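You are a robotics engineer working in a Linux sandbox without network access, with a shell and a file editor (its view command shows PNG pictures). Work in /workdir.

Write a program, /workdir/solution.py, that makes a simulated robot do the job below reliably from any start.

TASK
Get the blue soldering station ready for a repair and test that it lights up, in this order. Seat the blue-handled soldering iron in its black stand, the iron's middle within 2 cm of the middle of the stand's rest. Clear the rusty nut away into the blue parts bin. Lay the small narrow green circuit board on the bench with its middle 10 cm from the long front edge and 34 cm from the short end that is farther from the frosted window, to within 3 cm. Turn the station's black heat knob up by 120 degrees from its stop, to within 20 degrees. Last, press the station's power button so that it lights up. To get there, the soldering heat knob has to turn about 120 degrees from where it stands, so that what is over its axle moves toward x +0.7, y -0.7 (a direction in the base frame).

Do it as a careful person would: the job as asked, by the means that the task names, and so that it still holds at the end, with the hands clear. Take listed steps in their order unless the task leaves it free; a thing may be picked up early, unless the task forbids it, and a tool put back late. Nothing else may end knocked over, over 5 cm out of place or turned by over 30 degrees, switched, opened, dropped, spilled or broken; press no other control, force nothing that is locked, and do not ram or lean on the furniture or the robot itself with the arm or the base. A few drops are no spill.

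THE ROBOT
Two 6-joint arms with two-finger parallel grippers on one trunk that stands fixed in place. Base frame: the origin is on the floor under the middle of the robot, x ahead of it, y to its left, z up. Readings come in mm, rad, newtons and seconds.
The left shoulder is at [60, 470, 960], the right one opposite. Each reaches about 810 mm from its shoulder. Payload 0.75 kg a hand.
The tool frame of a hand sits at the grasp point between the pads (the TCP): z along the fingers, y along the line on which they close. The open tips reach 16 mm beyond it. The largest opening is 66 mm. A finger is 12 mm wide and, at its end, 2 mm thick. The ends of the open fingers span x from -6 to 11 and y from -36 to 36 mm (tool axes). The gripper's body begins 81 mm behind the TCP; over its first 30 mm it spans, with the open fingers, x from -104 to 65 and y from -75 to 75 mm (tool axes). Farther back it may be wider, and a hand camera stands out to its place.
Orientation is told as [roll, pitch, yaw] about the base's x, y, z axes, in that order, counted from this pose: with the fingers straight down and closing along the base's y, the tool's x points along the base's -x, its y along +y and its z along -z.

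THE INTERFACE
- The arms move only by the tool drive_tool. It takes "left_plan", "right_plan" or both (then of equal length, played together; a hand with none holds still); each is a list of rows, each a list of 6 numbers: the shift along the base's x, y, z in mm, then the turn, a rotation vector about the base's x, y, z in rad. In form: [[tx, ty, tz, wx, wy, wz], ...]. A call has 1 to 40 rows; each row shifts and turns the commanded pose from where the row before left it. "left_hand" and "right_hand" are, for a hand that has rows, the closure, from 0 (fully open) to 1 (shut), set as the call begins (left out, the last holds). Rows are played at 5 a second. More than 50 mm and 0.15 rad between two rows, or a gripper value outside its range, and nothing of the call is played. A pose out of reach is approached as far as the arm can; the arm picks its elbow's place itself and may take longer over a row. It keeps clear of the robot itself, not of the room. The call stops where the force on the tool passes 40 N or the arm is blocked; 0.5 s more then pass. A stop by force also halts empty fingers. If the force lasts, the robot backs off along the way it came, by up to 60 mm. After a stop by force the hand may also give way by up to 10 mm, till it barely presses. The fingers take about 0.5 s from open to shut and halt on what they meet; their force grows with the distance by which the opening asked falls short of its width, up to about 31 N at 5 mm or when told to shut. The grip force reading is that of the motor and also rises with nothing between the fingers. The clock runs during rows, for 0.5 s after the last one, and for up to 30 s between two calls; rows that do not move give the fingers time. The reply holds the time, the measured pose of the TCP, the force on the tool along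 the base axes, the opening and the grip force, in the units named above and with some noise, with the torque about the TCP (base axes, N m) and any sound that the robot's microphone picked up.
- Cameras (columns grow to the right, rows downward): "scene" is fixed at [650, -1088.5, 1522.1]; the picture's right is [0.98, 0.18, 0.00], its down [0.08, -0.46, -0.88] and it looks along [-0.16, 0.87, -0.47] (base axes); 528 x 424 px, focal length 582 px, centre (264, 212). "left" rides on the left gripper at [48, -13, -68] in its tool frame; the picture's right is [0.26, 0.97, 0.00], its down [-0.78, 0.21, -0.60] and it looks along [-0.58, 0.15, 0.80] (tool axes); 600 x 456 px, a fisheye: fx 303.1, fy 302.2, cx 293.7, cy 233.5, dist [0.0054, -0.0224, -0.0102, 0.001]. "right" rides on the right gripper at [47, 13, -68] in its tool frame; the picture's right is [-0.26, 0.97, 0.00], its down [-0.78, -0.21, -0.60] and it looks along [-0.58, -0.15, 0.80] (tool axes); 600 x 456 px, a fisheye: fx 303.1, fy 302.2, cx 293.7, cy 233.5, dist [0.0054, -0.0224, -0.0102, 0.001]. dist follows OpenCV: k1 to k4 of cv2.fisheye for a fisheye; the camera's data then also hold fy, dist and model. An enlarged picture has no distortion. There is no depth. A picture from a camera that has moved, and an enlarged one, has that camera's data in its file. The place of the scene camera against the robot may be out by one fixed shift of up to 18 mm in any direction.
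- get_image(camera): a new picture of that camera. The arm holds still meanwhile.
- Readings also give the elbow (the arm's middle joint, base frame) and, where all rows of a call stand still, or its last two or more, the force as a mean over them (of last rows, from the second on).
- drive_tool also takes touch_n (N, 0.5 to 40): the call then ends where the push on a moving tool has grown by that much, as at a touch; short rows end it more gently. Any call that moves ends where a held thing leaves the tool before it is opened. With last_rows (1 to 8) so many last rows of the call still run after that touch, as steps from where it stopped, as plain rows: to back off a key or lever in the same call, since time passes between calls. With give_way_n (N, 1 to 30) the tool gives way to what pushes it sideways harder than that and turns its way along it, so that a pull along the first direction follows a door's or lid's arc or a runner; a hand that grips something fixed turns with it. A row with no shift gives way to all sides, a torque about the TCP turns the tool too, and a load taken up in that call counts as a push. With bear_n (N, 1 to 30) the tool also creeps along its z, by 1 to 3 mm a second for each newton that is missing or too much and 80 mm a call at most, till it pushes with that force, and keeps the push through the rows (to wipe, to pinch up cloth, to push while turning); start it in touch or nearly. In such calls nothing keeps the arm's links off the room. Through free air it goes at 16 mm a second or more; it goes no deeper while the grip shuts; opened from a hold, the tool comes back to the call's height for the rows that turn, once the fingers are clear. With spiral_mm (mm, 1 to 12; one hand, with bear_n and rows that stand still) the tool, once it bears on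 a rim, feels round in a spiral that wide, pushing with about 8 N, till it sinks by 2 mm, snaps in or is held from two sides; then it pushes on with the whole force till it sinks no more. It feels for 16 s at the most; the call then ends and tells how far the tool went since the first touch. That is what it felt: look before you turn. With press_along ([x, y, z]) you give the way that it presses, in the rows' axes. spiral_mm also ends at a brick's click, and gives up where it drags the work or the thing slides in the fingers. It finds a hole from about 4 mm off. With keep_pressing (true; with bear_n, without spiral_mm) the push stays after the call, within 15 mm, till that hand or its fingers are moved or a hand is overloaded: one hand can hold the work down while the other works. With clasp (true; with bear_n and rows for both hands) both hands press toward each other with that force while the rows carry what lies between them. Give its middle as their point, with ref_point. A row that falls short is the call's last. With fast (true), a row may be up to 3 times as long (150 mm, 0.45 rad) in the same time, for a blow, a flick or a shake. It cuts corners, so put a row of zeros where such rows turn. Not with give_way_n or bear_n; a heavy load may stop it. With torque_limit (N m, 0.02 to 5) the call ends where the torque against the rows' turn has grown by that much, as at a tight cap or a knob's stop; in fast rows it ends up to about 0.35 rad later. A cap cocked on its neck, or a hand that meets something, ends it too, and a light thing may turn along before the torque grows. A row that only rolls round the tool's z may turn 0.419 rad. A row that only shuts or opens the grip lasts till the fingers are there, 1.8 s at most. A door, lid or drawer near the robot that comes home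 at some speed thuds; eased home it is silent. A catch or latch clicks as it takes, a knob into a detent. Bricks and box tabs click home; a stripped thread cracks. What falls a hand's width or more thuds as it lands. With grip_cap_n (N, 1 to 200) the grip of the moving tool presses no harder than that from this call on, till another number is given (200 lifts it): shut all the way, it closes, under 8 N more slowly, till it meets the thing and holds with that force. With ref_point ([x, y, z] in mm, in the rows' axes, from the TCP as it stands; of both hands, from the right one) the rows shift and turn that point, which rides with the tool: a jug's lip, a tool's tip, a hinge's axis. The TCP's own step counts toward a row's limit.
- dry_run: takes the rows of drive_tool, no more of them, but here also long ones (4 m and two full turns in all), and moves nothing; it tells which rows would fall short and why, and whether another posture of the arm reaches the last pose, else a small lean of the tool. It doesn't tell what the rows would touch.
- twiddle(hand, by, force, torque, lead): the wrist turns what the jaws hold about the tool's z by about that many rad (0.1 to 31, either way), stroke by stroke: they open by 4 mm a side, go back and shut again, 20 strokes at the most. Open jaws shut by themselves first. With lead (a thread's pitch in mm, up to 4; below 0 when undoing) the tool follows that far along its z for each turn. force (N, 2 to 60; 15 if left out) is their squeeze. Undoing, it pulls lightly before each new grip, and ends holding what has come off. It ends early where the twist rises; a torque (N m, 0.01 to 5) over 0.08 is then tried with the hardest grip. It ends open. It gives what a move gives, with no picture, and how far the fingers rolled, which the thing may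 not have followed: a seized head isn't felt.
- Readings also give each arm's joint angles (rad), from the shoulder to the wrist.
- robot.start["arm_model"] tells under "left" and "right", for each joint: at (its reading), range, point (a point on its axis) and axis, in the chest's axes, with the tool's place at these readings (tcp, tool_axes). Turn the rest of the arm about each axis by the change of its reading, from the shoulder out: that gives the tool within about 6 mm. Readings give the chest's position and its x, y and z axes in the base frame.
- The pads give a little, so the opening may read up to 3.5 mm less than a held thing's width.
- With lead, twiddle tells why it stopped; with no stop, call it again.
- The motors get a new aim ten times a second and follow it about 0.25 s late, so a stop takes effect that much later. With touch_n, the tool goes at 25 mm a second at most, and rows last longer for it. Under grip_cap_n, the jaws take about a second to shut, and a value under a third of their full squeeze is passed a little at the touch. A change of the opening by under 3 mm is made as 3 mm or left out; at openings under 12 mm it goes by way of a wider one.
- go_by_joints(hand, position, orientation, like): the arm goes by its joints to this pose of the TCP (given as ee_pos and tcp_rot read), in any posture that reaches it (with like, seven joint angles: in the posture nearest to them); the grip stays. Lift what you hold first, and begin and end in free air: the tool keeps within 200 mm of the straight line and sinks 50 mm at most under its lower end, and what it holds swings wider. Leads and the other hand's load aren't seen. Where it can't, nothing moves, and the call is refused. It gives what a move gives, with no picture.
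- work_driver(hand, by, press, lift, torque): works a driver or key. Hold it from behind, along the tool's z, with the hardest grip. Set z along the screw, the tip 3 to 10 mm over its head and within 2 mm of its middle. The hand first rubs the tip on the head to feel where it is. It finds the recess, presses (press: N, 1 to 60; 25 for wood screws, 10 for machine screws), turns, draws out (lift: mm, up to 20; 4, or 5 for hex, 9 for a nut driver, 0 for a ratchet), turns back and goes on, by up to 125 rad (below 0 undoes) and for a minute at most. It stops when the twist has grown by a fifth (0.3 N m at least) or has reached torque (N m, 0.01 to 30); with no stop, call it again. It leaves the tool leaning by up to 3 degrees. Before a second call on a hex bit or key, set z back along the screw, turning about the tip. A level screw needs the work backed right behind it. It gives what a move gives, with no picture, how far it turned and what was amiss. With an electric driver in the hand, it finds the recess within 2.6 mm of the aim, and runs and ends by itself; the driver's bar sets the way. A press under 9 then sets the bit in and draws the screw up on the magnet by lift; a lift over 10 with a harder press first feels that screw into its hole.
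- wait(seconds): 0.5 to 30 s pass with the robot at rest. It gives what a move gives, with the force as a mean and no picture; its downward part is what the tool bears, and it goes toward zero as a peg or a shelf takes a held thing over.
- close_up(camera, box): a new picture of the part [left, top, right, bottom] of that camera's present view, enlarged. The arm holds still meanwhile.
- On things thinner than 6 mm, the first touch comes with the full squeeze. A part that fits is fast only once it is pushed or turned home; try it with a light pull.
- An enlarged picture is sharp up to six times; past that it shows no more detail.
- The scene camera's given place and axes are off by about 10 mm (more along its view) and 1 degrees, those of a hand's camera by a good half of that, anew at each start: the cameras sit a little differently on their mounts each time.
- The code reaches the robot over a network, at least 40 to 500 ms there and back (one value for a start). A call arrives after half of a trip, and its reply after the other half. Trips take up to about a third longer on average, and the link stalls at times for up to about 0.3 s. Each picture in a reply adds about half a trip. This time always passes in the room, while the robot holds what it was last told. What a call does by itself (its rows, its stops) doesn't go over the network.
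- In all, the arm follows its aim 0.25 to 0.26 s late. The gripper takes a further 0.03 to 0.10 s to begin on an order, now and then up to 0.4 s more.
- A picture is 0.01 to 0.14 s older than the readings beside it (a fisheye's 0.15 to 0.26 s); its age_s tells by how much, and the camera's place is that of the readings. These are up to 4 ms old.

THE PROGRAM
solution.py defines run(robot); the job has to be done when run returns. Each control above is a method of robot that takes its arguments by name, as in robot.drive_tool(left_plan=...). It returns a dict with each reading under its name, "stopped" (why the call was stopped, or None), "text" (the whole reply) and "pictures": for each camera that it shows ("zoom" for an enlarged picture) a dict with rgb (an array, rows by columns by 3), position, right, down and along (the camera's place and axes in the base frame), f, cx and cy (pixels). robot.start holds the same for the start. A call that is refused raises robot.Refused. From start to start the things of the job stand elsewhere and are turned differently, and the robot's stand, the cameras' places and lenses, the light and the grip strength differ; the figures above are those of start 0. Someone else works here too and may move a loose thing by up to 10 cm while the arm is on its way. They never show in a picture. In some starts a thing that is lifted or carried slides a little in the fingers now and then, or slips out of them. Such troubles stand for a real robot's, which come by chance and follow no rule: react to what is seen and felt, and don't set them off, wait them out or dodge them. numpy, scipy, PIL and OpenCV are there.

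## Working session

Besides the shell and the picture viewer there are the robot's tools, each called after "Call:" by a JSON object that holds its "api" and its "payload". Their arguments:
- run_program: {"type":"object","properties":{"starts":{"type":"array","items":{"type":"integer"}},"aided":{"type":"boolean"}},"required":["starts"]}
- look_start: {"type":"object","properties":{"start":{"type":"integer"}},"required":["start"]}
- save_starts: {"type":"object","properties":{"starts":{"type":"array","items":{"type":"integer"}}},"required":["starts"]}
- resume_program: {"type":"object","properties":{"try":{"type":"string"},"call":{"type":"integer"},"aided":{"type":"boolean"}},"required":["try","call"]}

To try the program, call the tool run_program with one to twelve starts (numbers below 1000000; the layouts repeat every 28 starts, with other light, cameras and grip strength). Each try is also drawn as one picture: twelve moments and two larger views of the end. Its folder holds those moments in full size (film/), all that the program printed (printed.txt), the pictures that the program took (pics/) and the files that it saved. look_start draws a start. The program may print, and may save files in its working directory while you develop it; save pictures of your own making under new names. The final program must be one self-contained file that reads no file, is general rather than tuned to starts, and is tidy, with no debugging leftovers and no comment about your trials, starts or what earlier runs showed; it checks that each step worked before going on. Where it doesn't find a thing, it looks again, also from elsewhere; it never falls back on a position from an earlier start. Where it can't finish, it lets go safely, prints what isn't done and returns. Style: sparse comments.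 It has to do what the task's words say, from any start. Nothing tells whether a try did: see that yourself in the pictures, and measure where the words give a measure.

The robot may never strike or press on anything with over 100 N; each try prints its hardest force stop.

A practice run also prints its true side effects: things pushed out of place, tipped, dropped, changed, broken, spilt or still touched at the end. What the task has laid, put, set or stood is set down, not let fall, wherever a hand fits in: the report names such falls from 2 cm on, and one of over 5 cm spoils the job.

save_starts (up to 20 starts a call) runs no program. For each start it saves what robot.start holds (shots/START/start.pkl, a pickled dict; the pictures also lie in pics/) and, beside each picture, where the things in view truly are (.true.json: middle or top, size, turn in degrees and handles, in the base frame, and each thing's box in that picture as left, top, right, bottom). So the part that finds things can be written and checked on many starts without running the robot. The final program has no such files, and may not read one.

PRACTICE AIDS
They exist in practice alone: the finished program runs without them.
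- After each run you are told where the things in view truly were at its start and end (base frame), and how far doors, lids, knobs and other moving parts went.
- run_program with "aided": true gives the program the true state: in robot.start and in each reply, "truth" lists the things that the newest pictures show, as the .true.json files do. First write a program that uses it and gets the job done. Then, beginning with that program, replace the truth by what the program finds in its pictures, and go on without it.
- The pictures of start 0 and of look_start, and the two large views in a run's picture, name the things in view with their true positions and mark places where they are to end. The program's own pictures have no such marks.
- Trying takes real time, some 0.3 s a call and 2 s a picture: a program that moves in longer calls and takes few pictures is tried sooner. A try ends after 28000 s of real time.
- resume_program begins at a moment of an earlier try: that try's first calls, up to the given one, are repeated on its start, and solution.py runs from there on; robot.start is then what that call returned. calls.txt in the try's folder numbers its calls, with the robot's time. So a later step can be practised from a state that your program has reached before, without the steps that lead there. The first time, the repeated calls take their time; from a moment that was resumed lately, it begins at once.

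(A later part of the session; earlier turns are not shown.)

```bash
cd /workdir; cat src/d_arm.py src/e_cell.py
```

```text
# ---------------------------------------------------------------- arms

LOWER, UPPER_LIMIT = np.array([-2.5, -1.5, 0.33, -2.6, 0.25, -2.9]), np.array([2.5, 1.19, 2.7, 2.6, 2.16, 2.9])
OPEN = 66.0


def eased(n):
    t = np.arange(1, n + 1) / n
    return 0.4 * t + 0.6 * t * t * (3 - 2 * t)


def span(first, second):
    """Distance and angle between two poses."""
    return np.linalg.norm(first[0] - second[0]), np.linalg.norm(rotvec(first[1] @ second[1].T))


class Arm:
    """Moves to true poses: it allows for the joints' offsets, found by the camera, and for their friction."""

    def __init__(self, robot, side):
        self.robot, self.side = robot, side
        self.camera = Camera(robot.start["pictures"][side], read_pose(side, robot.start))
        self.clicks = 0
        self.note(robot.start)
        self.aim, self.adrift, self.closure = self.read, True, 0.0
        self.offset, self.doubt, self.checked_at = np.zeros(6), offset_doubt(side, self.read, 0.06, 8), self.read
        self.load = None

    def note(self, reply):
        self.read = ik(self.side, *read_pose(self.side, reply))
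        self.gap, self.squeeze = reply[self.side + "_finger_gap"], reply[self.side + "_finger_force"]
        self.clicks += str(reply.get("heard")).count("click")

    @property
    def q(self):
        return self.read + self.offset

    @property
    def pose(self):
        return fk(self.side, self.q)

    def solve(self, p, R):
        q = ik(self.side, np.asarray(p, float), R)
        return q if q is not None and (q - self.offset > LOWER).all() and (q - self.offset < UPPER_LIMIT).all() else None

    def slack(self, q):
        """By how much each joint stays above its command when it last moved up, and when it last moved down."""
        lever = sum(np.hypot(*(p - SHOULDER[self.side])[:2]) for p in chain(self.side, q)[:3]) / 300
        return np.array([[-2.6, 3.5 * lever - 9.4, 2, -2, -2, -3], [2.6, 8.6 * lever + 10.6, 14, 2, 4, 3]]) / 1000

    def drive(self, aims, **options):
        """Command these joint angles in turn. Returns why the arm stopped short, or None."""
        poses = [fk(self.side, self.aim)]
        for start, end in zip([self.aim, *aims], aims):
            shift, angle = span(fk(self.side, start), fk(self.side, end))
            poses += [fk(self.side, q) for q in np.linspace(start, end, 2 + int(max(shift / 45, angle / 0.13)))[1:]]
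        poses += [poses[-1]] * 2
        rows = [[*map(float, b[0] - a[0]), *map(float, rotvec(b[1] @ a[1].T))] for a, b in zip(poses, poses[1:])]
        for k in range(0, len(rows), 40):
            reply = self.robot.drive_tool(**{self.side + "_plan": rows[k:k + 40], self.side + "_hand": self.closure}, **options)
            self.note(reply)
            if reply["stopped"] or "out of reach" in reply["text"]:
                self.aim, self.adrift = self.read - 0.7 * self.slack(self.read).mean(0), True
                return reply["stopped"] or "out of reach"
        self.aim = aims[-1]
        return None

    def follow(self, path, within=np.inf, tries=4, **options):
        """Go through these true joint angles, and correct till the TCP is within that many mm of the last."""
        path, stops, bias = np.array(path), 0, np.zeros(6)
        while tries:
            q, lag, aims = self.read, self.read - self.aim, []
            for target in path - self.offset:
                limits = self.slack(target) + bias
                lag, q = np.clip(lag - 8 * (target - q), *limits), target
                aims.append(target - lag)
            stopped = self.drive(aims, **options)
            if stopped:
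                # Friction alone can read as too much force, so such a stop earns a few more tries.
                stops += 1
                if stops > 4 or "passed its limit" not in stopped:
                    return stopped
                path, within = path[np.linalg.norm(path - self.q, axis=1).argmin():], min(within, 4)
                continue
            pinned, error = np.isclose(lag, limits).any(0), span(self.pose, fk(self.side, path[-1]))[0]
            if self.adrift:
                # After a stop the command is not known; the way the arm comes to rest tells it.
                self.aim, self.adrift = self.aim + pinned * (self.read - q), error > 3 or not pinned[1]
            else:
                bias = bias + 0.7 * pinned * (self.read - q)
            if error < within:
                break
            path, tries = path[-1:], tries - 1
        return None

    def glide(self, start, end, step=25):
        shift, angle = span(fk(self.side, start), fk(self.side, end))
        n = 1 + int(1.3 * max(shift / step, angle / 0.1, np.abs(end - start).max() / 0.13))
        return list(start + eased(n)[:, None] * (end - start))

    def line(self, start, end, step=8):
        """Joint angles along the straight way between two poses, or None if some are out of reach."""
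        shift, angle = span(start, end)
        swing = rotvec(end[1] @ start[1].T)
        path = [self.solve(start[0] + t * (end[0] - start[0]), Rotation.from_rotvec(t * swing).as_matrix() @ start[1])
                for t in eased(1 + int(max(shift / step, angle / 0.06)))]
        return None if any(q is None for q in path) else path

    def jump(self, p, R):
        angles = Rotation.from_matrix(R @ DOWN).as_euler("xyz")
        self.robot.go_by_joints(hand=self.side, position=[*map(float, p)], orientation=[*map(float, angles)])
        self.note(self.robot.wait(seconds=0.5))
        self.aim, self.adrift = ik(self.side, np.asarray(p, float), R), False

    def set_gap(self, gap):
        self.closure = float(np.clip(1 - gap / OPEN, 0, 1))
        self.drive([self.aim] * 3)

    def snap(self):
        return self.robot.get_image(camera=self.side)["pictures"][self.side]["rgb"], self.read, self.gap

    def view(self, shot):
        return View(self.side, self.camera, *shot, self.offset)


def padded(low, high, radius):
    """Balls that fill a box: centres and radii."""
    axes = []
    for a, b in zip(low, high):
        inset = min(radius, (b - a) / 2)
        axes.append(np.linspace(a + inset, b - inset, 1 + int(np.ceil((b - a - 2 * inset) / (1.3 * radius + 2)))))
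    return np.array([(*centre, radius) for centre in itertools.product(*axes)])


@functools.lru_cache(maxsize=None)
def hand_balls(side, gap):
    y = 13 if side == "right" else -13
    balls = [padded((-23, -75, -96), (31, 75, -70), 11), [(54, y, -78, 13), (38, y, -85, 12)],
             padded((-112, -24, -135), (-64, 24, -93), 14), padded((-64, -24, -135), (22, 24, -98), 17),
             [(0, 0, z, 32) for z in (-150, -175, -200)]]
    for z in (15, 12, 8, 3, -3, -10, -18, -27, -37, -48, -60):
        x0, x1, y0, y1 = (np.interp(-z, -FINGER[:, 0], column) for column in FINGER.T[1:])
        slab = padded((x0, y0 + gap / 2, z), (x1, y1 + gap / 2, z), min((y1 - y0) / 2, 7))
        balls += [slab, slab * [1, -1, 1, 1]]
    return np.concatenate(balls)


# ---------------------------------------------------------------- the workplace

NAMES = {IRON: "iron", STAND: "stand", NUT: "nut", BOARD: "circuit board", BIN: "bin", STATION: "station"}
# The height at which a thing is sought in the plan view, and the least quality of a fit that counts.
SOUGHT = {IRON: (11, 0.4), STAND: (8, 0.6), NUT: (6, 0.35), BOARD: (7, 0.5), BIN: (50, 0.55), STATION: (95, 0.5)}
MISLEADING = {IRON: (STATION, BIN), STAND: (IRON,)}


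class Way:
    """A pose of the hand, the opening for it, and the offset from which it is approached in a straight line."""

    def __init__(self, cost, p, R, gap, back, swing=(0, 0, 0)):
        self.cost, self.p, self.R, self.gap, self.back, self.swing = cost, p, R, gap, back, np.array(swing, float)

    def at(self, share):
        return self.p + share * self.back, Rotation.from_rotvec(share * self.swing).as_matrix() @ self.R

    def follow(self, old, new):
        """Keep the pose relative to a thing that turns out to stand elsewhere."""
        alike = [new.R @ rz(2 * np.pi * k / new.shape.sides) @ old.R.T for k in range(new.shape.sides)]
        swing = max(alike, key=np.trace)
        self.p, self.R = new.p + swing @ (self.p - old.p), swing @ self.R

    def allow_for(self, old, new):
        """Keep the load's pose although it turns out to lie differently in the hand."""
        goal = old.held_by(self.p, self.R)
        self.R = goal.R @ new.R.T
        self.p = goal.p - self.R @ new.p


def strain(q):
    return 15 * max(0, 0.85 - q[2]) + 20 * max(0, q[4] - 2.05) + 10 * max(0, 0.5 - q[4])


class Workplace:
    """What is known of the bench, and how the arms get about on it."""

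    def __init__(self, robot):
        self.robot = robot
        self.left, self.right = Arm(robot, "left"), Arm(robot, "right")
        self.things, self.views, self.lead = {}, [], None
        self.corner = self.axes = self.grain = None

    def spot(self, along, deep, high=0.0):
        return self.corner + self.axes @ [along, deep, high]

    def heading(self, degrees):
        """A direction counted from the bench's front edge."""
        return bearing(self.axes[:, 0]) + np.radians(degrees)

    def vantage(self, arm, point, heading, height=180):
        """The most upright hand that looks at this point of the bench from that height."""
        point = np.array([*point[:2], TOP])
        outward = unit((point - SHOULDER[arm.side]) * [1, 1, 0])
        for bend, swing, tilt in itertools.product((0.75, 0.45), (0, 0.4, -0.4), degrees(0, 48, 3)):
            R = turn(np.cross(outward, UP), tilt) @ hand_rot(heading + swing)
            q = arm.solve(point - R @ [-20, 0, height / np.cos(tilt)], R)
            if q is not None and q[2] > bend and q[4] < 2.1 and (arm.load is None or abs(q[5] - arm.q[5]) < 2):
                return q
        raise Trouble("a place to look from is out of reach")

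    def survey(self):
        arm = self.right
        arm.jump(np.array([350, -200, 1170.0]), hand_rot(np.pi / 4))
        shots = [arm.snap()]
        for swing in (0, -0.3, 0.3):
            if swing:
                arm.follow(arm.glide(arm.q, shots[0][1] + [0, 0, 0, 0, 0, 2 * swing]))
                shots.append(arm.snap())
            arm.camera.learn_tint([shot[0] for shot in shots])
            station = search(STATION, [arm.view(shot) for shot in shots], lambda X: True, SOUGHT[STATION][0])
            if station and station.quality > SOUGHT[STATION][1]:
                break
        else:
            raise Trouble("the station is not in sight")
        facing = bearing(station.R[:, 0])
        for out, aside, high, swing in ((235, -60, 195, 0), (130, 30, 180, 0), (240, 150, 190, 0), (170, 235, 180, 0.25)):
            arm.follow(arm.glide(arm.q, self.vantage(arm, station.world([-out, aside, 0]), facing + swing, high)))
            shots.append(arm.snap())
        self.calibrate(arm, shots)
        self.views = [arm.view(shot) for shot in shots]
        n = len(shots)
        shared = np.kron(np.ones((n, n)), offset_doubt(arm.side, arm.read, 0.05, 3))
        doubt, agreed = align(self.views, shared + np.eye(6 * n) * 0.004**2, (25, 8, 4))
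        if agreed < 0.4:
            raise Trouble("the pictures of the bench do not agree")
        arm.offset, arm.doubt, arm.checked_at = self.views[-1].offset, np.eye(6) * 0.003**2, arm.read
        self.grain = merge_grain(self.views)
        self.things[STATION] = fit(station, self.views)
        bench = find_bench(self.views, self.things[STATION])
        if bench is None:
            raise Trouble("the bench's edges are not in sight")
        self.corner, self.axes = bench
        for shape in (BIN, STAND, IRON, NUT, BOARD):
            self.find(shape, self.views)
        self.trace()

    def calibrate(self, arm, shots):
        images = [shot[0] for shot in shots]
        arm.camera.learn_tint(images)
        if not arm.camera.calibrate(images, np.mean([shot[2] for shot in shots])):
            raise Trouble(f"the {arm.side} camera does not see its fingers clearly")

    def locate(self, arm, view):
        moved = np.linalg.norm(view.q - arm.checked_at)
        doubt = arm.doubt + offset_doubt(arm.side, view.q, 0.003 + 0.012 * moved, 0.7 + 2.5 * moved)
        known = np.trace(arm.doubt) < 0.04**2
        for reaches in [(10, 4)] * int(known) + [(45, 12, 4)]:
            view.place(arm.offset)
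            new_doubt, agreed = align([view], doubt, reaches, self.grain)
            if agreed > 0.4:
                arm.offset, arm.doubt, arm.checked_at = view.offset, new_doubt, view.q
                return True
        view.place(arm.offset)
        return False

    def look(self, arm):
        view = arm.view(arm.snap())
        self.locate(arm, view)
        if arm.load is not None:
            self.check_load(arm, view)
            view = without(view, [arm.load.held_by(*arm.pose)])
        self.views.append(view)
        return view

    def check_load(self, arm, view):
        """See how far the load has slid or swung between the pads; one picture does not tell how deep it lies."""
        (p, R), shape = arm.pose, arm.load.shape
        guess = arm.load.held_by(p, R)
        moves = [[*R[:, 0], 0, 0, 0], [*np.cross(R[:, 1], guess.p - p) / 50, *R[:, 1] / 50]]
        thing, still = (fit(guess, [self.apart(view, shape)], moves[:1 if shape is NUT else 2], step) for step in (4.0, 0.0))
        if thing.quality > SOUGHT[shape][1] and thing.seen > 0.3 and thing.score > 1.04 * still.score:
            arm.load = Thing(shape, (thing.p - p) @ R, R.T @ thing.R, quality=thing.quality)

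    def apart(self, view, shape):
        """The view without the things that could pass for this one, or that lie on it."""
        return without(view, [self.things[other] for other in MISLEADING.get(shape, ()) if other in self.things])

    def find(self, shape, views, reach=160):
        """Update a thing that stands on the bench, within reach of its last place, from these views; whether it was seen."""
        height, least = SOUGHT[shape]
        old, deepest = self.things.get(shape), 520 if shape is BIN else 380
        views = [self.apart(view, shape) for view in views]
        others = [self.things[other] for other in (STATION, BIN) if other in self.things and other is not shape]

        def allowed(X):
            at = (X - self.corner) @ self.axes
            inside = (at[..., 0] > -10) & (at[..., 0] < 600) & (at[..., 1] > -10) & (at[..., 1] < deepest)
            near = np.any([np.linalg.norm(X - view.p, axis=-1) < 330 + 2 * shape.radius for view in views], 0)
            if old:
                near &= np.linalg.norm((X - old.p)[..., :2], axis=-1) < reach
            return inside & near & ~np.any([np.all([hidden_by(t, view.p, X) for view in views], 0) for t in others], 0)

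        if shape is IRON and old and STAND in self.things and np.linalg.norm(old.p - self.things[STAND].p) < 90:
            thing = fit_seated(self.things[STAND], views)
            if thing.quality > 0.6 and thing.seen > 0.3:
                self.things[IRON] = thing
                return True
        if old:
            old = Thing(shape, [*old.p[:2], TOP + shape.height], rz(bearing(old.R[:, 0])))
        thing = fit(old, views) if old else None
        found = [thing] if old and thing.seen > (0.12 if np.linalg.norm(thing.p - old.p) < 8 else 0.5) else []
        if not found or thing.quality < least + 0.15 or np.linalg.norm(thing.p - old.p) > 8:
            thing = search(shape, views, allowed, height)
            found += [thing] if thing and thing.seen > 0.5 and allowed(thing.p) else []
        found = [thing for thing in found if thing.quality > least]
        if found:
            self.things[shape] = max(found, key=lambda thing: thing.score)
        return bool(found)

    def hunt(self, arm, shape):
        """Look for a thing from more and more places."""
        views, facing = [], bearing(-arm.pose[1][:, 0]) if arm.load else self.heading(90 if arm is self.right else 0)
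        places = [self.things[shape].p + rz(facing) @ [0, s * (45 + shape.radius / 2), 0] for s in (-1, 1) if shape in self.things]
        places += [self.spot(*place) for place in ((100, 60), (100, 190), (300, 50), (280, 190), (450, 120))[:5 if arm is self.right else 2]]
        for place, swing in zip(places, itertools.cycle((0.2, -0.2))):
            self.travel(arm, self.vantage(arm, place, facing + swing))
            views.append(self.look(arm))
            if self.find(shape, views[-2:], 160 if len(views) < 3 else np.inf):
                return
        raise Trouble(f"the {NAMES[shape]} is not in sight")

    def trace(self):
        points = trace_lead(self.views[-7:], self.corner, self.axes, list(self.things.values()))
        self.lead = cKDTree(points) if len(points) else None

    def balls(self, arm, path, gap):
        balls = hand_balls(arm.side, round(gap))
        if arm.load is not None:
            held = np.concatenate([padded(low, high, min(high - low) / 2) for low, high in arm.load.shape.solids])
            balls = np.concatenate([balls, np.c_[arm.load.world(held[:, :3]), held[:, 3]]])
        links = [chain(arm.side, q) for q in path]
        X = np.array([np.concatenate([p + balls[:, :3] @ R.T, np.linspace(wrist, elbow, 7)]) for elbow, wrist, p, R in links])
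        return X, np.r_[balls[:, 3], [35] * 7], len(hand_balls(arm.side, round(gap)))

    def clearance(self, arm, path, gap, skip=(), rests_on=(), floor=None):
        """For each pose, the least distance to solid things, and that to the lead."""
        X, radius, own = self.balls(arm, path, gap)
        height = X[..., 2] - radius - TOP
        bulky = radius > 7.5
        bulky[own:-7] = False
        solid = height[:, bulky].min(1)
        far_end = np.maximum(490 - (X - self.corner) @ self.axes[:, 0] - radius, height - 50)
        solid = np.minimum(solid, far_end[:, bulky].min(1))
        for shape, thing in self.things.items():
            if shape not in skip and (arm.load is None or shape is not arm.load.shape):
                distance = distance_to(thing, X, shape.solids[int(shape is floor):]) - radius
                solid = np.minimum(solid, (distance[:, :own] if shape in rests_on else distance).min(1))
        lead = np.full(len(X), 30.0)
        if self.lead is not None:
            lead = np.minimum(lead, (self.lead.query(X[:, :own], distance_upper_bound=65)[0] - radius[:own]).min(1))
        return solid, lead

    def crowding(self, arm, path, gap, **contacts):
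        solid, lead = (distance.min() for distance in self.clearance(arm, path, gap, **contacts))
        return max(0, 14 - solid) ** 2 / 10 + 40 * (solid < 0) + min(15, max(0, 9 - lead))

    def best_way(self, arm, ways, **contacts):
        """The cheapest of the ways, counting in the arm's strain and what the hand would come near."""
        ranked, best = [], None
        for way in ways:
            q = arm.solve(way.p, way.R)
            if q is not None:
                way.cost += strain(q)
                ranked.append((way, q))
        for way, q in sorted(ranked, key=lambda pair: pair[0].cost):
            if best and way.cost >= best.cost:
                break
            path = [arm.solve(*way.at(share)) for share in np.linspace(0, 1, 2 + int(np.linalg.norm(way.back) / 13))]
            if any(q is None for q in path) or best and way.cost + self.crowding(arm, [q], way.gap, **contacts) >= best.cost:
                continue
            way.cost += max(self.crowding(arm, path, way.gap, **contacts), self.crowding(arm, [q], min(way.gap, 20), **contacts))
            best = way if not best or way.cost < best.cost else best
        return best

    def travel(self, arm, goal, within=np.inf):
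        """Go to these joint angles, swinging up from the shoulder no higher than the way requires."""

        def raised(q, level):
            for _ in range(3):
                X, radius, _ = self.balls(arm, [q], arm.gap)
                lack = TOP + level - (X[0, :, 2] - radius).min()
                q = q - [0, max(lack, 0) / np.hypot(*(X[0, 0] - SHOULDER[arm.side])[:2]), 0, 0, 0, 0]
            return q

        for _ in range(3):
            start, routes = arm.q, []
            for level in (12, 35, 60, 85, 110, 140, 170, 200):
                middle = [raised(q, level) for q in [start] + arm.glide(start, goal)]
                path = arm.glide(start, middle[0], 15) + middle + arm.glide(middle[-1], goal, 15)
                solid, lead = self.clearance(arm, path, arm.gap)
                lack = max(0, min(16, solid[0] - 1, solid[-1] - 1) - solid.min()) * 3
                lack += max(0, min(12, lead[0] - 1, lead[-1] - 1) - lead.min())
                routes.append((lack + level / 100, path))
                if lack == 0:
                    break
            stopped = arm.follow(min(routes, key=lambda route: route[0])[1], within)
            if not stopped or self.lost(arm):
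                return
        raise Trouble(f"the {arm.side} arm is held up: {stopped}")

    def lost(self, arm):
        return arm.load is not None and (arm.gap < 6 and arm.load.shape is not STAND or arm.squeeze < 5)

    def straight(self, arm, *poses, step=8, **options):
        path, start = [], arm.pose
        for pose in poses:
            path += arm.line(start, pose, step) or arm.glide(path[-1] if path else arm.q, ik(arm.side, *pose), step)
            start = pose
        return arm.follow(path, **options)
```

```bash
cd /workdir; sed -n 1,330p src/f_job.py
```

```text
# ---------------------------------------------------------------- the job

# Seated, the handle lies in the rear V and the shaft in the front one: the iron's middle from the rest's, and its dip.
SEAT, DIP = np.array([3.0, 0, 5]), np.radians(6)
WIDTHS = {IRON: (13, 25), STAND: (0.3, 9), NUT: (14, 25), BOARD: (13, 23)}
BOARD_PLACE = (340, 100)
KNOB, BUTTON = np.array([-16.4, -26, 0]), np.array([-4.8, 34, 0])
# The pointer's angle from straight up, clockwise, when the knob is at its stop.
STOP, HEAT = np.radians(-120), np.radians(120)


def lean(R):
    return (np.degrees(np.arccos(min(1, -R[2, 2]))) / 15) ** 2


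def grip_ways(point, R, gaps, reach, floor):
    """Ways to straddle a point: with the tips past it by a depth in reach, and by floor or more over the bench."""
    for extra, gap in gaps:
        drop = max(-(R[2] @ [x, y, 0]) for x in (-5, 5) for y in (-gap / 2 - 1, gap / 2 + 1))
        depth = min(reach[1], (point[2] - TOP - floor - drop) / -R[2, 2])
        if depth >= reach[0]:
            yield Way(extra + lean(R) + (reach[1] - depth) / 2, point - R @ [4.5, 0, 16 - depth], R, gap, -45 * R[:, 2])


class Job(Workplace):
    def __init__(self, robot):
        super().__init__(robot)
        self.nose = None

    def poised(self, arm, way):
        """Whether the arm is near the start of the way, and can reach its end."""
        shift, angle = span(arm.pose, way.at(1))
        return shift < 14 and angle < 0.2 and all(arm.solve(*way.at(share)) is not None for share in (0, 0.5, 1))

    def pick(self, arm, shape, plan, dearest=np.inf):
        """Take a thing, looking at it afresh from just above, unless there is no way cheap enough."""
        if shape not in self.things:
            self.hunt(arm, shape)
        for _ in range(8):
            planned = self.things[shape]
            way = plan(planned)
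            if way is None or way.cost > dearest:
                return False
            if abs(arm.gap - way.gap) > 3:
                arm.set_gap(way.gap)
            self.travel(arm, arm.solve(*way.at(1)), within=5)
            if not self.find(shape, [self.look(arm)]):
                self.hunt(arm, shape)
                if np.linalg.norm(self.things[shape].p - planned.p) > 10:
                    continue
                self.travel(arm, arm.solve(*way.at(1)), within=5)
                self.look(arm)
            thing = self.things[shape]
            way.follow(planned, thing)
            if not self.poised(arm, way):
                continue
            self.straight(arm, way.at(0.4), within=2.5)
            self.straight(arm, way.at(0), step=5, within=4, tries=2)
            arm.set_gap(0)
            p, R = arm.pose
            if WIDTHS[shape][0] < arm.gap < WIDTHS[shape][1]:
                arm.load = Thing(shape, (thing.p - p) @ R + [0, (p - way.p) @ R[:, 1], 0], R.T @ thing.R)
                return True
            self.withdraw(arm, way.gap)
            self.hunt(arm, shape)
        raise Trouble(f"the {NAMES[shape]} could not be gripped")

    def withdraw(self, arm, gap):
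        """Open the fingers and draw them back along their length."""
        if arm.load is not None:
            self.let_go(arm, gap)
        else:
            arm.set_gap(gap)
        p, R = arm.pose
        self.straight(arm, (p - 45 * R[:, 2], R))

    def slide(self, arm, shape, plan, drawback, lengths, yaws=(0,)):
        """Grip a thing and slide it over the bench to the place with the least drawback."""
        if not self.pick(arm, shape, plan):
            raise Trouble(f"the {NAMES[shape]} cannot be reached")
        (p, R), ways = arm.pose, []
        start = arm.load.held_by(p, R)
        for angle, length, yaw in itertools.product(degrees(0, 340, 20), lengths, yaws):
            moved = Thing(shape, start.p + rz(angle) @ [length, 0, 0], rz(yaw) @ start.R)
            overhang = max(0, 12 - ((moved.world(shape.corners.mean(0)) - self.corner) @ self.axes)[:2].min() + shape.footprint[2])
            end = moved.p + rz(yaw) @ (p - start.p)
            ways.append(Way(drawback(moved) + overhang + length / 10 + 10 * abs(yaw), end, rz(yaw) @ R, 30, p - end, (0, 0, -yaw)))
        way = self.best_way(arm, ways)
        if way:
            self.straight(arm, way.at(0), step=6, within=4, tries=2)
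        self.withdraw(arm, arm.gap + 18)
        self.hunt(arm, shape)
        self.trace()

    def let_go(self, arm, gap):
        self.things[arm.load.shape] = arm.load.held_by(*arm.pose)
        arm.load = None
        arm.set_gap(gap)

    def recover(self, arm):
        shape = arm.load.shape
        self.let_go(arm, OPEN)
        self.hunt(arm, shape)

    def carry(self, arm, target, plan):
        """Bring the load over its place. The target is looked at from the side, since the hand hides it from there."""
        for _ in range(8):
            load, way = arm.load, plan(arm.load)
            if way is None:
                raise Trouble(f"the place for the {NAMES[load.shape]} cannot be reached")
            self.travel(arm, arm.solve(*way.at(1)), within=5)
            if self.lost(arm):
                return None
            self.look(arm)
            way.allow_for(load, arm.load)
            if target:
                planned = self.things[target]
                self.hunt(arm, target)
                target = target if np.linalg.norm(self.things[target].p - planned.p) > 30 else None
            elif self.poised(arm, way):
                return way
        raise Trouble(f"the {NAMES[arm.load.shape]} cannot be brought over its place")

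    def lying(self, stand):
        """The stand's axes, turned to the way that the iron is to point."""
        return stand.R @ rz(np.pi * (stand.R[:, 0] @ self.nose < 0))

    def cramp(self, stand):
        """By how much a seated iron and the start of its lead lack room beside the bin and before the station."""
        X = stand.p + np.outer(np.linspace(-105, 115, 23), self.lying(stand)[:, 0])
        room = [distance_to(self.things[STATION], X, [((-20, -65, -26), (150, 65, 69))])]
        room += [distance_to(self.things[BIN], X, [BIN.bounds])] if BIN in self.things else []
        return max(0, 45 - np.min(room))

    def stand_way(self, stand):
        ways = []
        for plate, flip, pitch, roll in itertools.product((-29, 26), (-1, 1), degrees(-40, 40, 8), degrees(-30, 30, 6)):
            R = stand.R @ ry(roll) @ rz(flip * np.pi / 2) @ ry(pitch) @ DOWN
            for way in grip_ways(stand.world([plate, 0, -5]), R, ((0, 26),), (6, 10), 11):
                way.cost += 12 * abs(roll) + (plate < 0)
                ways.append(way)
        return self.best_way(self.right, ways, skip=(STAND,))

    def seat_way(self, load):
        """How to lower an iron that lies so in the hand onto the stand's rest."""
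        arm, stand, ways = self.right, self.things[STAND], []
        for flip, roll in itertools.product((0, np.pi), degrees(-60, 60, 10)):
            lying = self.lying(stand) @ rz(flip)
            R = lying @ ry(DIP) @ rx(roll) @ load.R.T
            if -R[2, 2] > 0.7:
                ways.append(Way(10 * flip + lean(R), stand.p + lying @ SEAT - R @ load.p, R, 36, 45 * UP))
        held, arm.load = arm.load, load
        way = self.best_way(arm, ways, rests_on=(STAND,))
        arm.load = held
        return way

    def iron_way(self, iron):
        ways, seats = [], [np.inf]
        for flip, pitch, along in itertools.product((0, np.pi), degrees(-36, 36, 12), (-10, -3, -17)):
            rel = ry(pitch) @ rz(flip) @ DOWN
            seat = self.seat_way(Thing(IRON, [4.5, 0, 7] - along * rel[0], rel.T))
            for roll in degrees(-40, 40, 5) if seat else ():
                for way in grip_ways(iron.world([along, 0, 0]), iron.R @ rx(roll) @ rel, ((0, 50), (1, 42), (2.5, 35)), (4, 10), -1):
                    way.cost += seat.cost + abs(along + 10) / 10
                    ways.append(way)
            seats += [seat.cost] if seat else []
        for way in ways:
            way.cost -= min(seats)
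        return self.best_way(self.right, ways, skip=(IRON,))

    def drag_way(self, iron):
        """Any grip of the handle, even a shallow one with a finger on the bench."""
        ways = []
        for flip, pitch, roll, along in itertools.product((0, np.pi), degrees(-36, 36, 12), degrees(-48, 48, 4), (-10, -35, -60, -80)):
            R = iron.R @ rx(roll) @ ry(pitch) @ rz(flip) @ DOWN
            for way in grip_ways(iron.world([along, 0, 0]), R, ((0, 36), (2, 30)), (4, 10), -5):
                way.cost += 10 * abs(roll) + abs(along + 35) / 15
                ways.append(way)
        return self.best_way(self.right, ways, skip=(IRON,))

    def awkward(self, arm, thing, reach):
        """The drawback of a place that is far from the arm's shoulder, near other things or near the board's place."""
        room = [distance_to(other, thing.p) for other in self.things.values() if other.shape is not thing.shape]
        room.append(np.linalg.norm(thing.p - self.spot(*BOARD_PLACE)) - 40)
        return max(0, np.hypot(*(thing.p - SHOULDER[arm.side])[:2]) - reach) / 3 + max(0, 70 - min(room)) / 2

    def from_tail(self, thing):
        """How far a thing lies from under the seated iron's tail and the start of its lead."""
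        stand = self.things[STAND]
        X = stand.p + np.outer(np.linspace(-150, -40, 12), self.lying(stand)[:, 0])
        return distance_to(thing, X * [1, 1, 0] + thing.p[2] * UP).min()

    def move_aside(self, shape):
        """Slide the nut or the board to where the hand that is to take it gets at it freely."""
        taker, plan = (self.left, lambda nut: self.nut_way(nut, self.right)) if shape is NUT else (self.right, self.board_way)
        self.slide(self.right, shape, plan, lambda thing: self.awkward(taker, thing, 600) + max(0, 70 - self.from_tail(thing)), (30, 55, 80, 105))

    def iron_offset(self, views):
        """Where the iron's middle is from the middle of the rest, in the stand's axes; None if it is not in sight."""
        self.find(STAND, views)
        stand = self.things[STAND]
        return (self.things[IRON].p - stand.p) @ stand.R if self.find(IRON, views) else None

    def look_round(self, arm, point, swings):
        self.views = []
        for swing in swings:
            facing = self.heading((90 if arm is self.right else 0) + swing)
            self.travel(arm, self.vantage(arm, point + rz(facing) @ [0, -2 * swing, 0], facing))
            self.look(arm)
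        return self.views

    def seated(self, strictly):
        """Whether the iron is seen in the stand; strictly, with room to spare and with its shaft down in the front V."""
        self.right.set_gap(OPEN)
        offset = self.iron_offset(self.look_round(self.right, self.things[STAND].p, (-25, 25)))
        if offset is None:
            self.hunt(self.right, IRON)
        self.trace()
        if offset is None or np.linalg.norm(offset) > 18.5:
            return False
        return not strictly or np.linalg.norm(offset) < 17.5 and self.things[IRON].R[2, 0] < 0.08

    def make_room(self):
        arm = self.right
        if STAND not in self.things:
            self.hunt(arm, STAND)
        # Pointing away from the station and the way it lies, the iron bends its lead least.
        self.nose = self.axes @ [1, -0.8, 0]
        self.nose = self.lying(self.things[STAND])[:, 0]
        if self.cramp(self.things[STAND]) > 27:
            self.slide(arm, STAND, self.stand_way, self.cramp, (16, 26, 36), degrees(-18, 18, 6))
        for shape in (NUT, BOARD):
            if shape in self.things and self.from_tail(self.things[shape]) < 20:
                self.move_aside(shape)

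    def seat_iron(self):
        arm, tipped = self.right, 0
        for attempt in range(8):
            if not self.pick(arm, IRON, self.iron_way, np.inf if attempt > 1 or tipped else 40):
                self.slide(arm, IRON, self.drag_way, lambda iron: self.awkward(arm, iron, 600), (40, 70, 100))
                continue
            self.lead = None
            if tipped:
                self.free_lead()
            way = self.carry(arm, STAND, self.seat_way)
            if way:
                self.straight(arm, way.at(0.45), within=2.5)
                self.straight(arm, way.at(-0.04), step=4, within=3, tries=2)
                # With its flange against the front V, the iron's weight is well ahead of the rear one.
                forward = unit(way.R @ arm.load.R[:, 0] * [1, 1, 0])
                self.straight(arm, (way.at(-0.04)[0] + 11 * forward, way.R), step=2)
            if self.lost(arm):
                self.recover(arm)
                continue
            self.withdraw(arm, way.gap)
            if self.seated(strictly=tipped < 3):
                return
            tipped += 1
        raise Trouble("the iron does not stay in its stand")

    def keep_iron(self):
        if not self.seated(strictly=False):
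            self.seat_iron()

    def free_lead(self):
        """Hold the iron high, so that its lead comes off whatever it has caught on."""
        arm = self.right
        self.travel(arm, self.vantage(arm, self.spot(230, 90), bearing(-arm.pose[1][:, 0]), 300))

    def nut_way(self, nut, arm=None):
        ways = []
        for flat, skew, pitch, roll in itertools.product(degrees(0, 300, 60), degrees(-15, 15, 15), degrees(-40, 40, 8), degrees(-16, 16, 8)):
            R = nut.R @ rz(flat + skew) @ rx(roll) @ ry(pitch) @ DOWN
            for way in grip_ways(nut.p, R, ((0, 46), (1, 39), (2.5, 33)), (2, 8), -2):
                way.cost += abs(skew) * 6 + abs(roll) * 8
                ways.append(way)
        return self.best_way(arm or self.left, ways, skip=(NUT,))

    def bin_way(self, load):
        """The hand just fits into the bin with its rail along it, if it leans outward and swings in on the way down."""
        arm, bin_, ways = self.left, self.things[BIN], []
        across = bin_.R[:, 1] * np.sign(bin_.R[:, 1] @ (bin_.p - SHOULDER[arm.side]))
        along = np.cross(UP, across)
        lowest = np.concatenate([load.world(load.shape.corners), box((0, 9.5), (-17, 17), (16, 16))])
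        for tilt, roll, (drop, dear) in itertools.product(degrees(0, 42, 6), degrees(-10, 10, 10), ((0, 0), (11, 4), (30, 25))):
            R = rz(bearing(across)) @ rx(roll) @ hand_rot(0, tilt)
            high = TOP + 4 + drop - (lowest @ R[2]).min()
            for out, aside, (swing, drift) in itertools.product(np.arange(-4, 51, 9), (-20, 0, 20), ((0, 0), (0.12, 0), (0.24, 0), (0.24, 15))):
                p = bin_.p + out * across + aside * along - R @ load.p
                cost = lean(R) / 2 + abs(aside) / 40 + swing + dear
                ways.append(Way(cost, np.array([*p[:2], high]), R, 32, (150 - drop) * UP + drift * across, -swing * along))
        return self.best_way(arm, ways, floor=BIN)

    def park(self, arm):
        """Take the hand up and out of the other's way."""
        self.travel(arm, arm.solve(SHOULDER[arm.side] * [1, 0.9, 1] + [290, 0, 185], hand_rot(0)))

    def wake_left(self):
        arm = self.left
        arm.jump(np.array([350, 250, 1170.0]), hand_rot(-np.pi / 4))
        shots = [arm.snap()]
        for place, swing, high in (((30, 230), 0, 205), ((70, 110), 15, 180)):
            arm.follow(arm.glide(arm.q, self.vantage(arm, self.spot(*place), self.heading(swing), high)))
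            shots.append(arm.snap())
        self.calibrate(arm, shots)
        for shot in shots[:0:-1]:
            view = arm.view(shot)
            if not self.locate(arm, view):
                raise Trouble("the left camera does not know the bench")
            self.views.append(view)

    def shows_nut(self, view, place):
        """Whether something small that is not blue lies on the bin's floor at this place."""
        X = place + box(np.arange(-30, 31), np.arange(-30, 31), [0])
        blueness = view.sample(view.blue - view.red, X)[view.sample(view.seen, X)]
        return len(blueness) > 1500 and np.median(blueness) > 0.5 and np.sum(blueness < 0.55 * np.median(blueness)) > 100

    def bin_nut(self):
        arm = self.left
        self.park(self.right)
        self.wake_left()
        if not self.find(BIN, self.views):
            self.hunt(arm, BIN)
        for shape in (BOARD, NUT):
            self.find(shape, self.views)
        self.trace()
        for attempt in range(6):
            if not self.pick(arm, NUT, self.nut_way, 35 if attempt < 2 else np.inf):
```

```bash
cd /workdir; sed -n 330,560p src/f_job.py; cat dev/wrap.py; cat dev/tr.sh dev/ed.py
```

```text
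            if not self.pick(arm, NUT, self.nut_way, 35 if attempt < 2 else np.inf):
                self.park(arm)
                self.move_aside(NUT)
                self.park(self.right)
                continue
            way = self.carry(arm, BIN, self.bin_way)
            if way:
                for share in (0.75, 0.45, 0.15):
                    self.straight(arm, way.at(share), step=10, within=3)
                self.straight(arm, way.at(0), step=5, within=3, tries=2)
            if self.lost(arm) and not way:
                self.recover(arm)
                continue
            self.let_go(arm, way.gap)
            binned = False
            for share in (0.15, 0.45, 0.75, 1):
                self.straight(arm, way.at(share), step=10, within=4)
                binned = binned or self.shows_nut(arm.view(arm.snap()), self.things[NUT].p)
            if binned:
                del self.things[NUT]
                self.park(arm)
                return
            self.hunt(arm, NUT)
        raise Trouble("the nut does not get into the bin")

    def board_way(self, board):
        arm, ways = self.right, []
        for flip, pitch in itertools.product((0, np.pi), degrees(-42, 42, 7)):
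            rel = rz(flip) @ ry(pitch) @ DOWN
            lays = [arm.solve(self.spot(*BOARD_PLACE, 10), rz(yaw) @ rel) for yaw in degrees(0, 330, 30)]
            lay = min([strain(q) for q in lays if q is not None], default=60)
            for along, roll in itertools.product((0, -12, 12, -24, 24), degrees(-12, 12, 6)):
                for way in grip_ways(board.world([along, 0, 2.5]), board.R @ rx(roll) @ rel, ((0, 44), (1, 37), (2.5, 31)), (3, 8), -2):
                    way.cost += lay + abs(along) / 10 + abs(roll) * 20
                    ways.append(way)
        return self.best_way(arm, ways, skip=(BOARD,))

    def lay_way(self, load):
        arm, ways = self.right, []
        for yaw, du, dv in itertools.product(degrees(0, 345, 15), (0, -12, 12), (0, -12, 12)):
            R = rz(yaw) @ load.R.T
            p = self.spot(BOARD_PLACE[0] + du, BOARD_PLACE[1] + dv, BOARD.height)
            cost = np.hypot(du, dv) / 2 + np.linalg.norm(rotvec(R @ arm.pose[1].T))
            if self.lead is not None:
                cost += max(0, 25 - self.lead.query(p + np.outer(np.linspace(-40, 40, 9), rz(yaw)[:, 0]))[0].min())
            ways.append(Way(cost, p - R @ load.p, R, 34, 30 * UP))
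        return self.best_way(arm, ways)

    def lay_board(self):
        arm, goal = self.right, self.spot(*BOARD_PLACE)
        for _ in range(5):
            if not self.pick(arm, BOARD, self.board_way):
                break
            way = self.carry(arm, None, self.lay_way)
            if way:
                self.straight(arm, way.at(0.5), within=2.5)
                self.straight(arm, way.at(-0.03), step=4, within=3, tries=2)
            if self.lost(arm):
                self.recover(arm)
                continue
            self.withdraw(arm, way.gap)
            arm.set_gap(OPEN)
            if not self.find(BOARD, self.look_round(arm, goal, (0,))):
                self.hunt(arm, BOARD)
            if np.linalg.norm((self.things[BOARD].p - goal)[:2]) < 21:
                return
        raise Trouble("the circuit board does not get to its place")

    def panel_pose(self, point, rise, side, roll=0.0):
        """The hand with the middle of its tips at a point of the station, coming from above by rise."""
        station = self.things[STATION]
        R = station.R @ rx(roll) @ rz(side) @ hand_rot(0, np.pi / 2 - rise)
        return station.world(point) - R @ [4.5, 0, 16], R

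    def knob_pose(self, rise, roll):
        return self.panel_pose([-3.5 - 5 * np.sin(rise), KNOB[1], 0] + rx(roll) @ [0, 0, -1.5], rise, 0, roll)

    def stroke_way(self, wanted):
        """The rise and the first and last roll of the longest free stroke, up to the wanted turn."""
        arm, best, rolls = self.right, None, degrees(-60, 60, 2.5)
        for rise in degrees(21, 60, 3):
            poses = [self.knob_pose(rise, roll) for roll in rolls]
            path = [arm.solve(*pose) for pose in poses]
            cost = np.full(len(rolls), np.inf)
            for k, q in enumerate(path):
                if q is not None and arm.solve(poses[k][0] - 45 * poses[k][1][:, 2], poses[k][1]) is not None:
                    cost[k] = strain(q) + self.crowding(arm, [q], 34, skip=(STATION,))
            for a, b in itertools.combinations(range(len(rolls)), 2):
                swept = min(rolls[b] - rolls[a], abs(wanted))
                total = cost[a:b + 1].max() + 3 * abs(wanted) / swept
                if total < (best[0] if best else 60):
                    best = total, rise, *(rolls[a], rolls[a] + swept)[::int(np.sign(wanted))]
        if best is None:
            raise Trouble("the knob cannot be reached")
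        way = Way(best[0], *self.knob_pose(*best[1:3]), 34, None)
        way.back, way.stroke = -45 * way.R[:, 2], best[1:]
        return way

    def face_panel(self, arm, way):
        """Go to the start of the way and measure the panel from there. Returns the view, or None if the panel does not fit it."""
        self.travel(arm, arm.solve(*way.at(1)), within=5)
        view, station = self.look(arm), self.things[STATION]
        moves = [[*axis, 0, 0, 0] for axis in station.R.T] + [[0, 0, 0, 0, 0, 0.01]]
        panel = fit(Thing(PANEL, station.p, station.R), [view], moves, 4.0)
        if panel.quality > 0.5 and abs(panel.p[2] - TOP - PANEL.height) < 6:
            self.things[STATION] = Thing(STATION, panel.p, panel.R)
            return view
        self.find(STATION, self.look_round(arm, station.world([-70, 0, 0]), (-20, 10)))
        return None

    def pointer(self, view):
        """The angle of the knob's white line from straight up, clockwise; None if it does not show."""
        angles, radii = degrees(-180, 179, 1), np.arange(3, 9, 0.75)
        rays = np.stack([0 * angles, -np.sin(angles), np.cos(angles)], -1)
        px = view.pixel(self.things[STATION].world(KNOB + radii[:, None, None] * rays)).astype(np.float32)
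        line = cv2.remap(view.light, px, None, cv2.INTER_LINEAR).mean(0)
        line = np.convolve(np.tile(line - np.median(line), 3), np.ones(21) / 21, "same")[len(angles):-len(angles)]
        return angles[line.argmax()] if line.max() > 0.4 else None

    def turn_knob(self):
        arm, wanted = self.right, HEAT
        arm.set_gap(34)
        for _ in range(14):
            view = self.face_panel(arm, self.stroke_way(wanted))
            angle = self.pointer(view) if view else None
            if angle is None:
                continue
            wanted = STOP + HEAT - angle
            if abs(wanted) < np.radians(8):
                return
            way = self.stroke_way(wanted)
            rise, first, last = way.stroke
            self.straight(arm, way.at(0.5), within=2.5)
            self.straight(arm, way.at(0), step=5, within=2.5, tries=2)
            arm.set_gap(0)
            if 14 < arm.gap < 25:
                rolls = np.linspace(first, last, 2 + int(abs(last - first) / 0.05))[1:]
                arm.follow([ik(arm.side, *self.knob_pose(rise, roll)) for roll in rolls])
                wanted -= 0.8 * (last - first)
            self.withdraw(arm, 34)
        raise Trouble("the heat knob does not get to its mark")

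    def press_way(self):
        arm, ways = self.right, []
        for rise, side, roll in itertools.product(degrees(24, 48, 3), degrees(-20, 20, 10), degrees(-30, 30, 15)):
            p, R = self.panel_pose(BUTTON + [-5 * np.sin(rise), 0, 0] + rx(roll) @ [0, 0, -4], rise, side, roll)
            pushed = arm.solve(p + 10 * self.things[STATION].R[:, 0], R)
            if pushed is not None:
                ways.append(Way(4 * rise + 6 * abs(side) + abs(roll) + 2 * strain(pushed), p, R, 0, -45 * R[:, 2]))
        way = self.best_way(arm, ways, skip=(STATION,))
        if way is None:
            raise Trouble("the power button cannot be reached")
        return way

    def lit(self, view):
        """Whether red digits glow in the display."""
        X = self.things[STATION].world(box([0], *(np.linspace(low + 3, high - 3, 40) for low, high in DISPLAY)))
        glowing = view.sample((view.red > 0.1) & (view.light > -1) & view.seen, X)
        return glowing.sum() > 0.1 * view.sample(view.seen, X).sum() + 10

    def switch_on(self):
        arm = self.right
        for _ in range(8):
            arm.set_gap(50)
            view = self.face_panel(arm, self.press_way())
            if view is None:
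                continue
            if self.lit(view):
                return
            way, inward = self.press_way(), self.things[STATION].R[:, 0]
            arm.set_gap(0)
            self.straight(arm, (way.p - 10 * inward, way.R), within=2)
            clicks = arm.clicks
            # The station slides easily, so the push creeps on only till the button clicks.
            for push in np.arange(-5, 6, 1.5):
                self.straight(arm, (way.p + push * inward, way.R), step=2, within=3.5 if push < -2 else np.inf, tries=2)
                if arm.clicks > clicks:
                    break
            self.straight(arm, (way.p - 15 * inward, way.R))
        raise Trouble("the station does not light up")

    def clear_off(self, arm):
        """Set down whatever the hand still holds, on a free spot, and take the hand away."""
        if arm.load is not None:
            p, R = arm.pose
            low = p - (arm.load.held_by(p, R).world(arm.load.shape.corners)[:, 2].min() - TOP) * UP
            places = [self.spot(along, deep, low[2] - TOP) for along in range(60, 400, 30) for deep in range(40, 220, 30)]
            way = self.best_way(arm, [Way(np.linalg.norm(place - low) / 50, place, R, 36, 60 * UP) for place in places])
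            if way:
                self.travel(arm, arm.solve(*way.at(1)))
            self.straight(arm, way.at(0) if way else (low, R), step=5, touch_n=8)
            self.withdraw(arm, arm.gap + 18)
        if self.corner is not None:
            self.park(arm)


def run(robot):
    job = Job(robot)
    steps = [("iron in its stand", [job.survey, job.make_room, job.seat_iron]),
             ("nut in the bin", [job.bin_nut, job.keep_iron]),
             ("circuit board in its place", [job.lay_board, job.keep_iron]),
             ("heat knob turned up", [job.turn_knob, job.keep_iron]),
             ("station switched on", [job.switch_on, job.keep_iron])]
    try:
        while steps:
            for action in steps[0][1]:
                action()
            steps.pop(0)
    except (Trouble, robot.Refused) as trouble:
        print(f"Stopped: {trouble}. Not done: {', '.join(name for name, _ in steps)}.")
    for arm in (job.left, job.right):
        try:
            job.clear_off(arm)
        except (Trouble, robot.Refused) as trouble:
            print(f"The {arm.side} hand is not clear: {trouble}.")


# ===== practice wrapper (not part of the final program)
import pickle as _pk, time as _time, traceback as _tb
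np.set_printoptions(precision=1, suppress=True, linewidth=200)
_WATCH=('soldering iron','iron stand','rusty nut','green circuit board')
class _Proxy:
    def __init__(s, robot): s.r=robot; s.start=robot.start; s.Refused=robot.Refused; s.log=[('start',{},s.strip(robot.start))]
    def strip(s,o):
        o=dict(o); o['pictures']={k:{a:b for a,b in p.items() if a!='rgb'} for k,p in o.get('pictures',{}).items()}; return o
    def __getattr__(s,name):
        def call(**k):
            try: o=getattr(s.r,name)(**k)
            except s.Refused as e:
                s.log.append((name,k,{'refused':str(e)})); print('REFUSED',name,e); raise
            s.log.append((name,k,s.strip(o)))
            if 'truth' in o and name=='get_image': print(len(s.log)-1,'TRUTH',*[f"{t['name'][-12:]} {t.get('centre') or t.get('top')} {t.get('yaw','')} {t.get('foot_top_z','')}" for t in o['truth'] if t['name'] in _WATCH])
            if o.get('stopped'): print(len(s.log)-1,'STOP',o['stopped'][:200],[o.get(h+'_force') for h in ('left','right')])
            return o
        return call
_P=[None]
def _n(): return len(_P[0].log)-1
def _hook(cls,name,after,before=lambda *a,**k:None):
    f=getattr(cls,name)
    def g(*a,**k):
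        b=before(*a,**k); r=f(*a,**k); after(r,b,*a,**k); return r
    setattr(cls,name,g)
_hook(Workplace,'locate',lambda r,b,s,arm,view:print(_n(),'locate',arm.side,r,'jump',arm.pose[0]-b[0],np.degrees(rotvec(arm.pose[1]@b[1].T))),lambda s,arm,view:arm.pose)
def _f(r,b,s,shape,*a):
    t=s.things.get(shape)
    print(_n(),'find',NAMES[shape],r,*(((t.p-s.corner)@s.axes,'yaw %.0f q %.2f seen %.2f'%(np.degrees(np.arctan2(t.R[1,0],t.R[0,0]))+45,t.quality,t.seen),'moved',None if b is None else (t.p-b.p)@s.axes) if t else ()))
_hook(Workplace,'find',_f,lambda s,shape,*a:s.things.get(shape))
def _fo(r,b,s,path,*a,**k):
    print(_n(),'  move',s.side,len(path),'calls',_n()-b,'at',s.pose[0].round(),'err',s.pose[0]-fk(s.side,path[-1])[0],'F',np.round(_P[0].log[-1][2].get(s.side+'_force',0)),'gap %.1f'%s.gap,r or '')
_hook(Arm,'follow',_fo,lambda *a,**k:_n())
_hook(Arm,'set_gap',lambda r,b,s,gap,**k:print(_n(),'  gap',gap,'->',s.gap,s.squeeze))
def _st(r,b,s,arm,*poses,**k): pass
def _way(name):
    def a(w,b,s,*x,**k):
        if w and not _depth: print(_n(),name,'cost %.1f gap %d'%(w.cost,w.gap),'z',w.R[:,2]@s.axes*10,'x',w.R[:,0]@s.axes*10)
    f=getattr(Job,name)
    def g(s,*x,**k):
        _depth.append(1)
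        try: w=f(s,*x,**k)
        finally: _depth.pop()
        a(w,None,s); return w
    setattr(Job,name,g)
_depth=[]
for _name in [n for n in vars(Job) if n.endswith('_way')]: _way(_name)
_hook(Job,'iron_offset',lambda r,b,s,*a:print(_n(),'iron_offset',r,s.things.get(IRON) and ('q %.2f'%s.things[IRON].quality,'dir',s.things[IRON].R[:,0]@s.things[STAND].R*10)))
_hook(Workplace,'check_load',lambda r,b,s,arm,view:print(_n(),'load',NAMES[b.shape],'was',b.p,'now',arm.load.p,'turn',np.degrees(rotvec(arm.load.R@b.R.T)),'q %.2f'%arm.load.quality,'KEPT' if arm.load is b else ''),lambda s,arm,view:arm.load)
_hook(Job,'pointer',lambda r,b,s,*a:print(_n(),'pointer',r and np.degrees(r)))
_hook(Job,'lit',lambda r,b,s,*a:print(_n(),'lit',r))
_run=run
def run(robot):
    p=_P[0]=_Proxy(robot); t=_time.time()
    try: _run(p)
    except Exception: print(_tb.format_exc())
    print('calls',len(p.log),'real',round(_time.time()-t),'cpu',round(_time.process_time()))
    _pk.dump(p.log,open('log.pkl','wb'))
_hook(Job,'shows_nut',lambda r,b,s,*a:print(_n(),'shows_nut',r))
for _name in ('make_room','seat_iron','bin_nut','lay_board','turn_knob','switch_on','keep_iron','slide','hunt','recover','free_lead'):
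    _hook(Job if hasattr(Job,_name) else Workplace,_name,lambda *a,**k:None,lambda *a,_name=_name,**k:print(_n(),'#####',_name,*[NAMES[x] for x in a if isinstance(x,Shape)]))
#!/bin/bash
# tr.sh RUN FROM [TO] [grep -v pattern]
awk -v a=$2 -v b=${3:-9999} '($1+0>=a && $1+0<=b) || /Trouble|Error/' /workdir/runs/$1/trace.txt | grep -vE "${4:-^$}" | sed 's/stopped in row/row/; s/(\(right\|left\) hand).*measured one//; s/\.0\b//g; s/  */ /g; s/\[ /[/g; s/ldering //; s/iron stand/stand/; s/rusty //; s/ircuit //; s/, /,/g; s/\([0-9]\)\.\([] ]\)/\1\2/g; s/\(\.[0-9]\)[0-9]\{3,\}/\1/g; s/ calls 1 / /; s/ jump//; s/ right / R /; s/ left / L /' | cut -c1-150
def sub(f,a,b,n=1):
    f='/workdir/src/'+f if '/' not in f else f
    s=open(f).read(); assert s.count(a)>=1,(f,a); open(f,'w').write(s.replace(a,b,n))
def between(f,a,b,new):
    f='/workdir/src/'+f if '/' not in f else f
    s=open(f).read(); i=s.index(a); j=s.index(b,i+1) if b else len(s); open(f,'w').write(s[:i]+new+s[j:])
```

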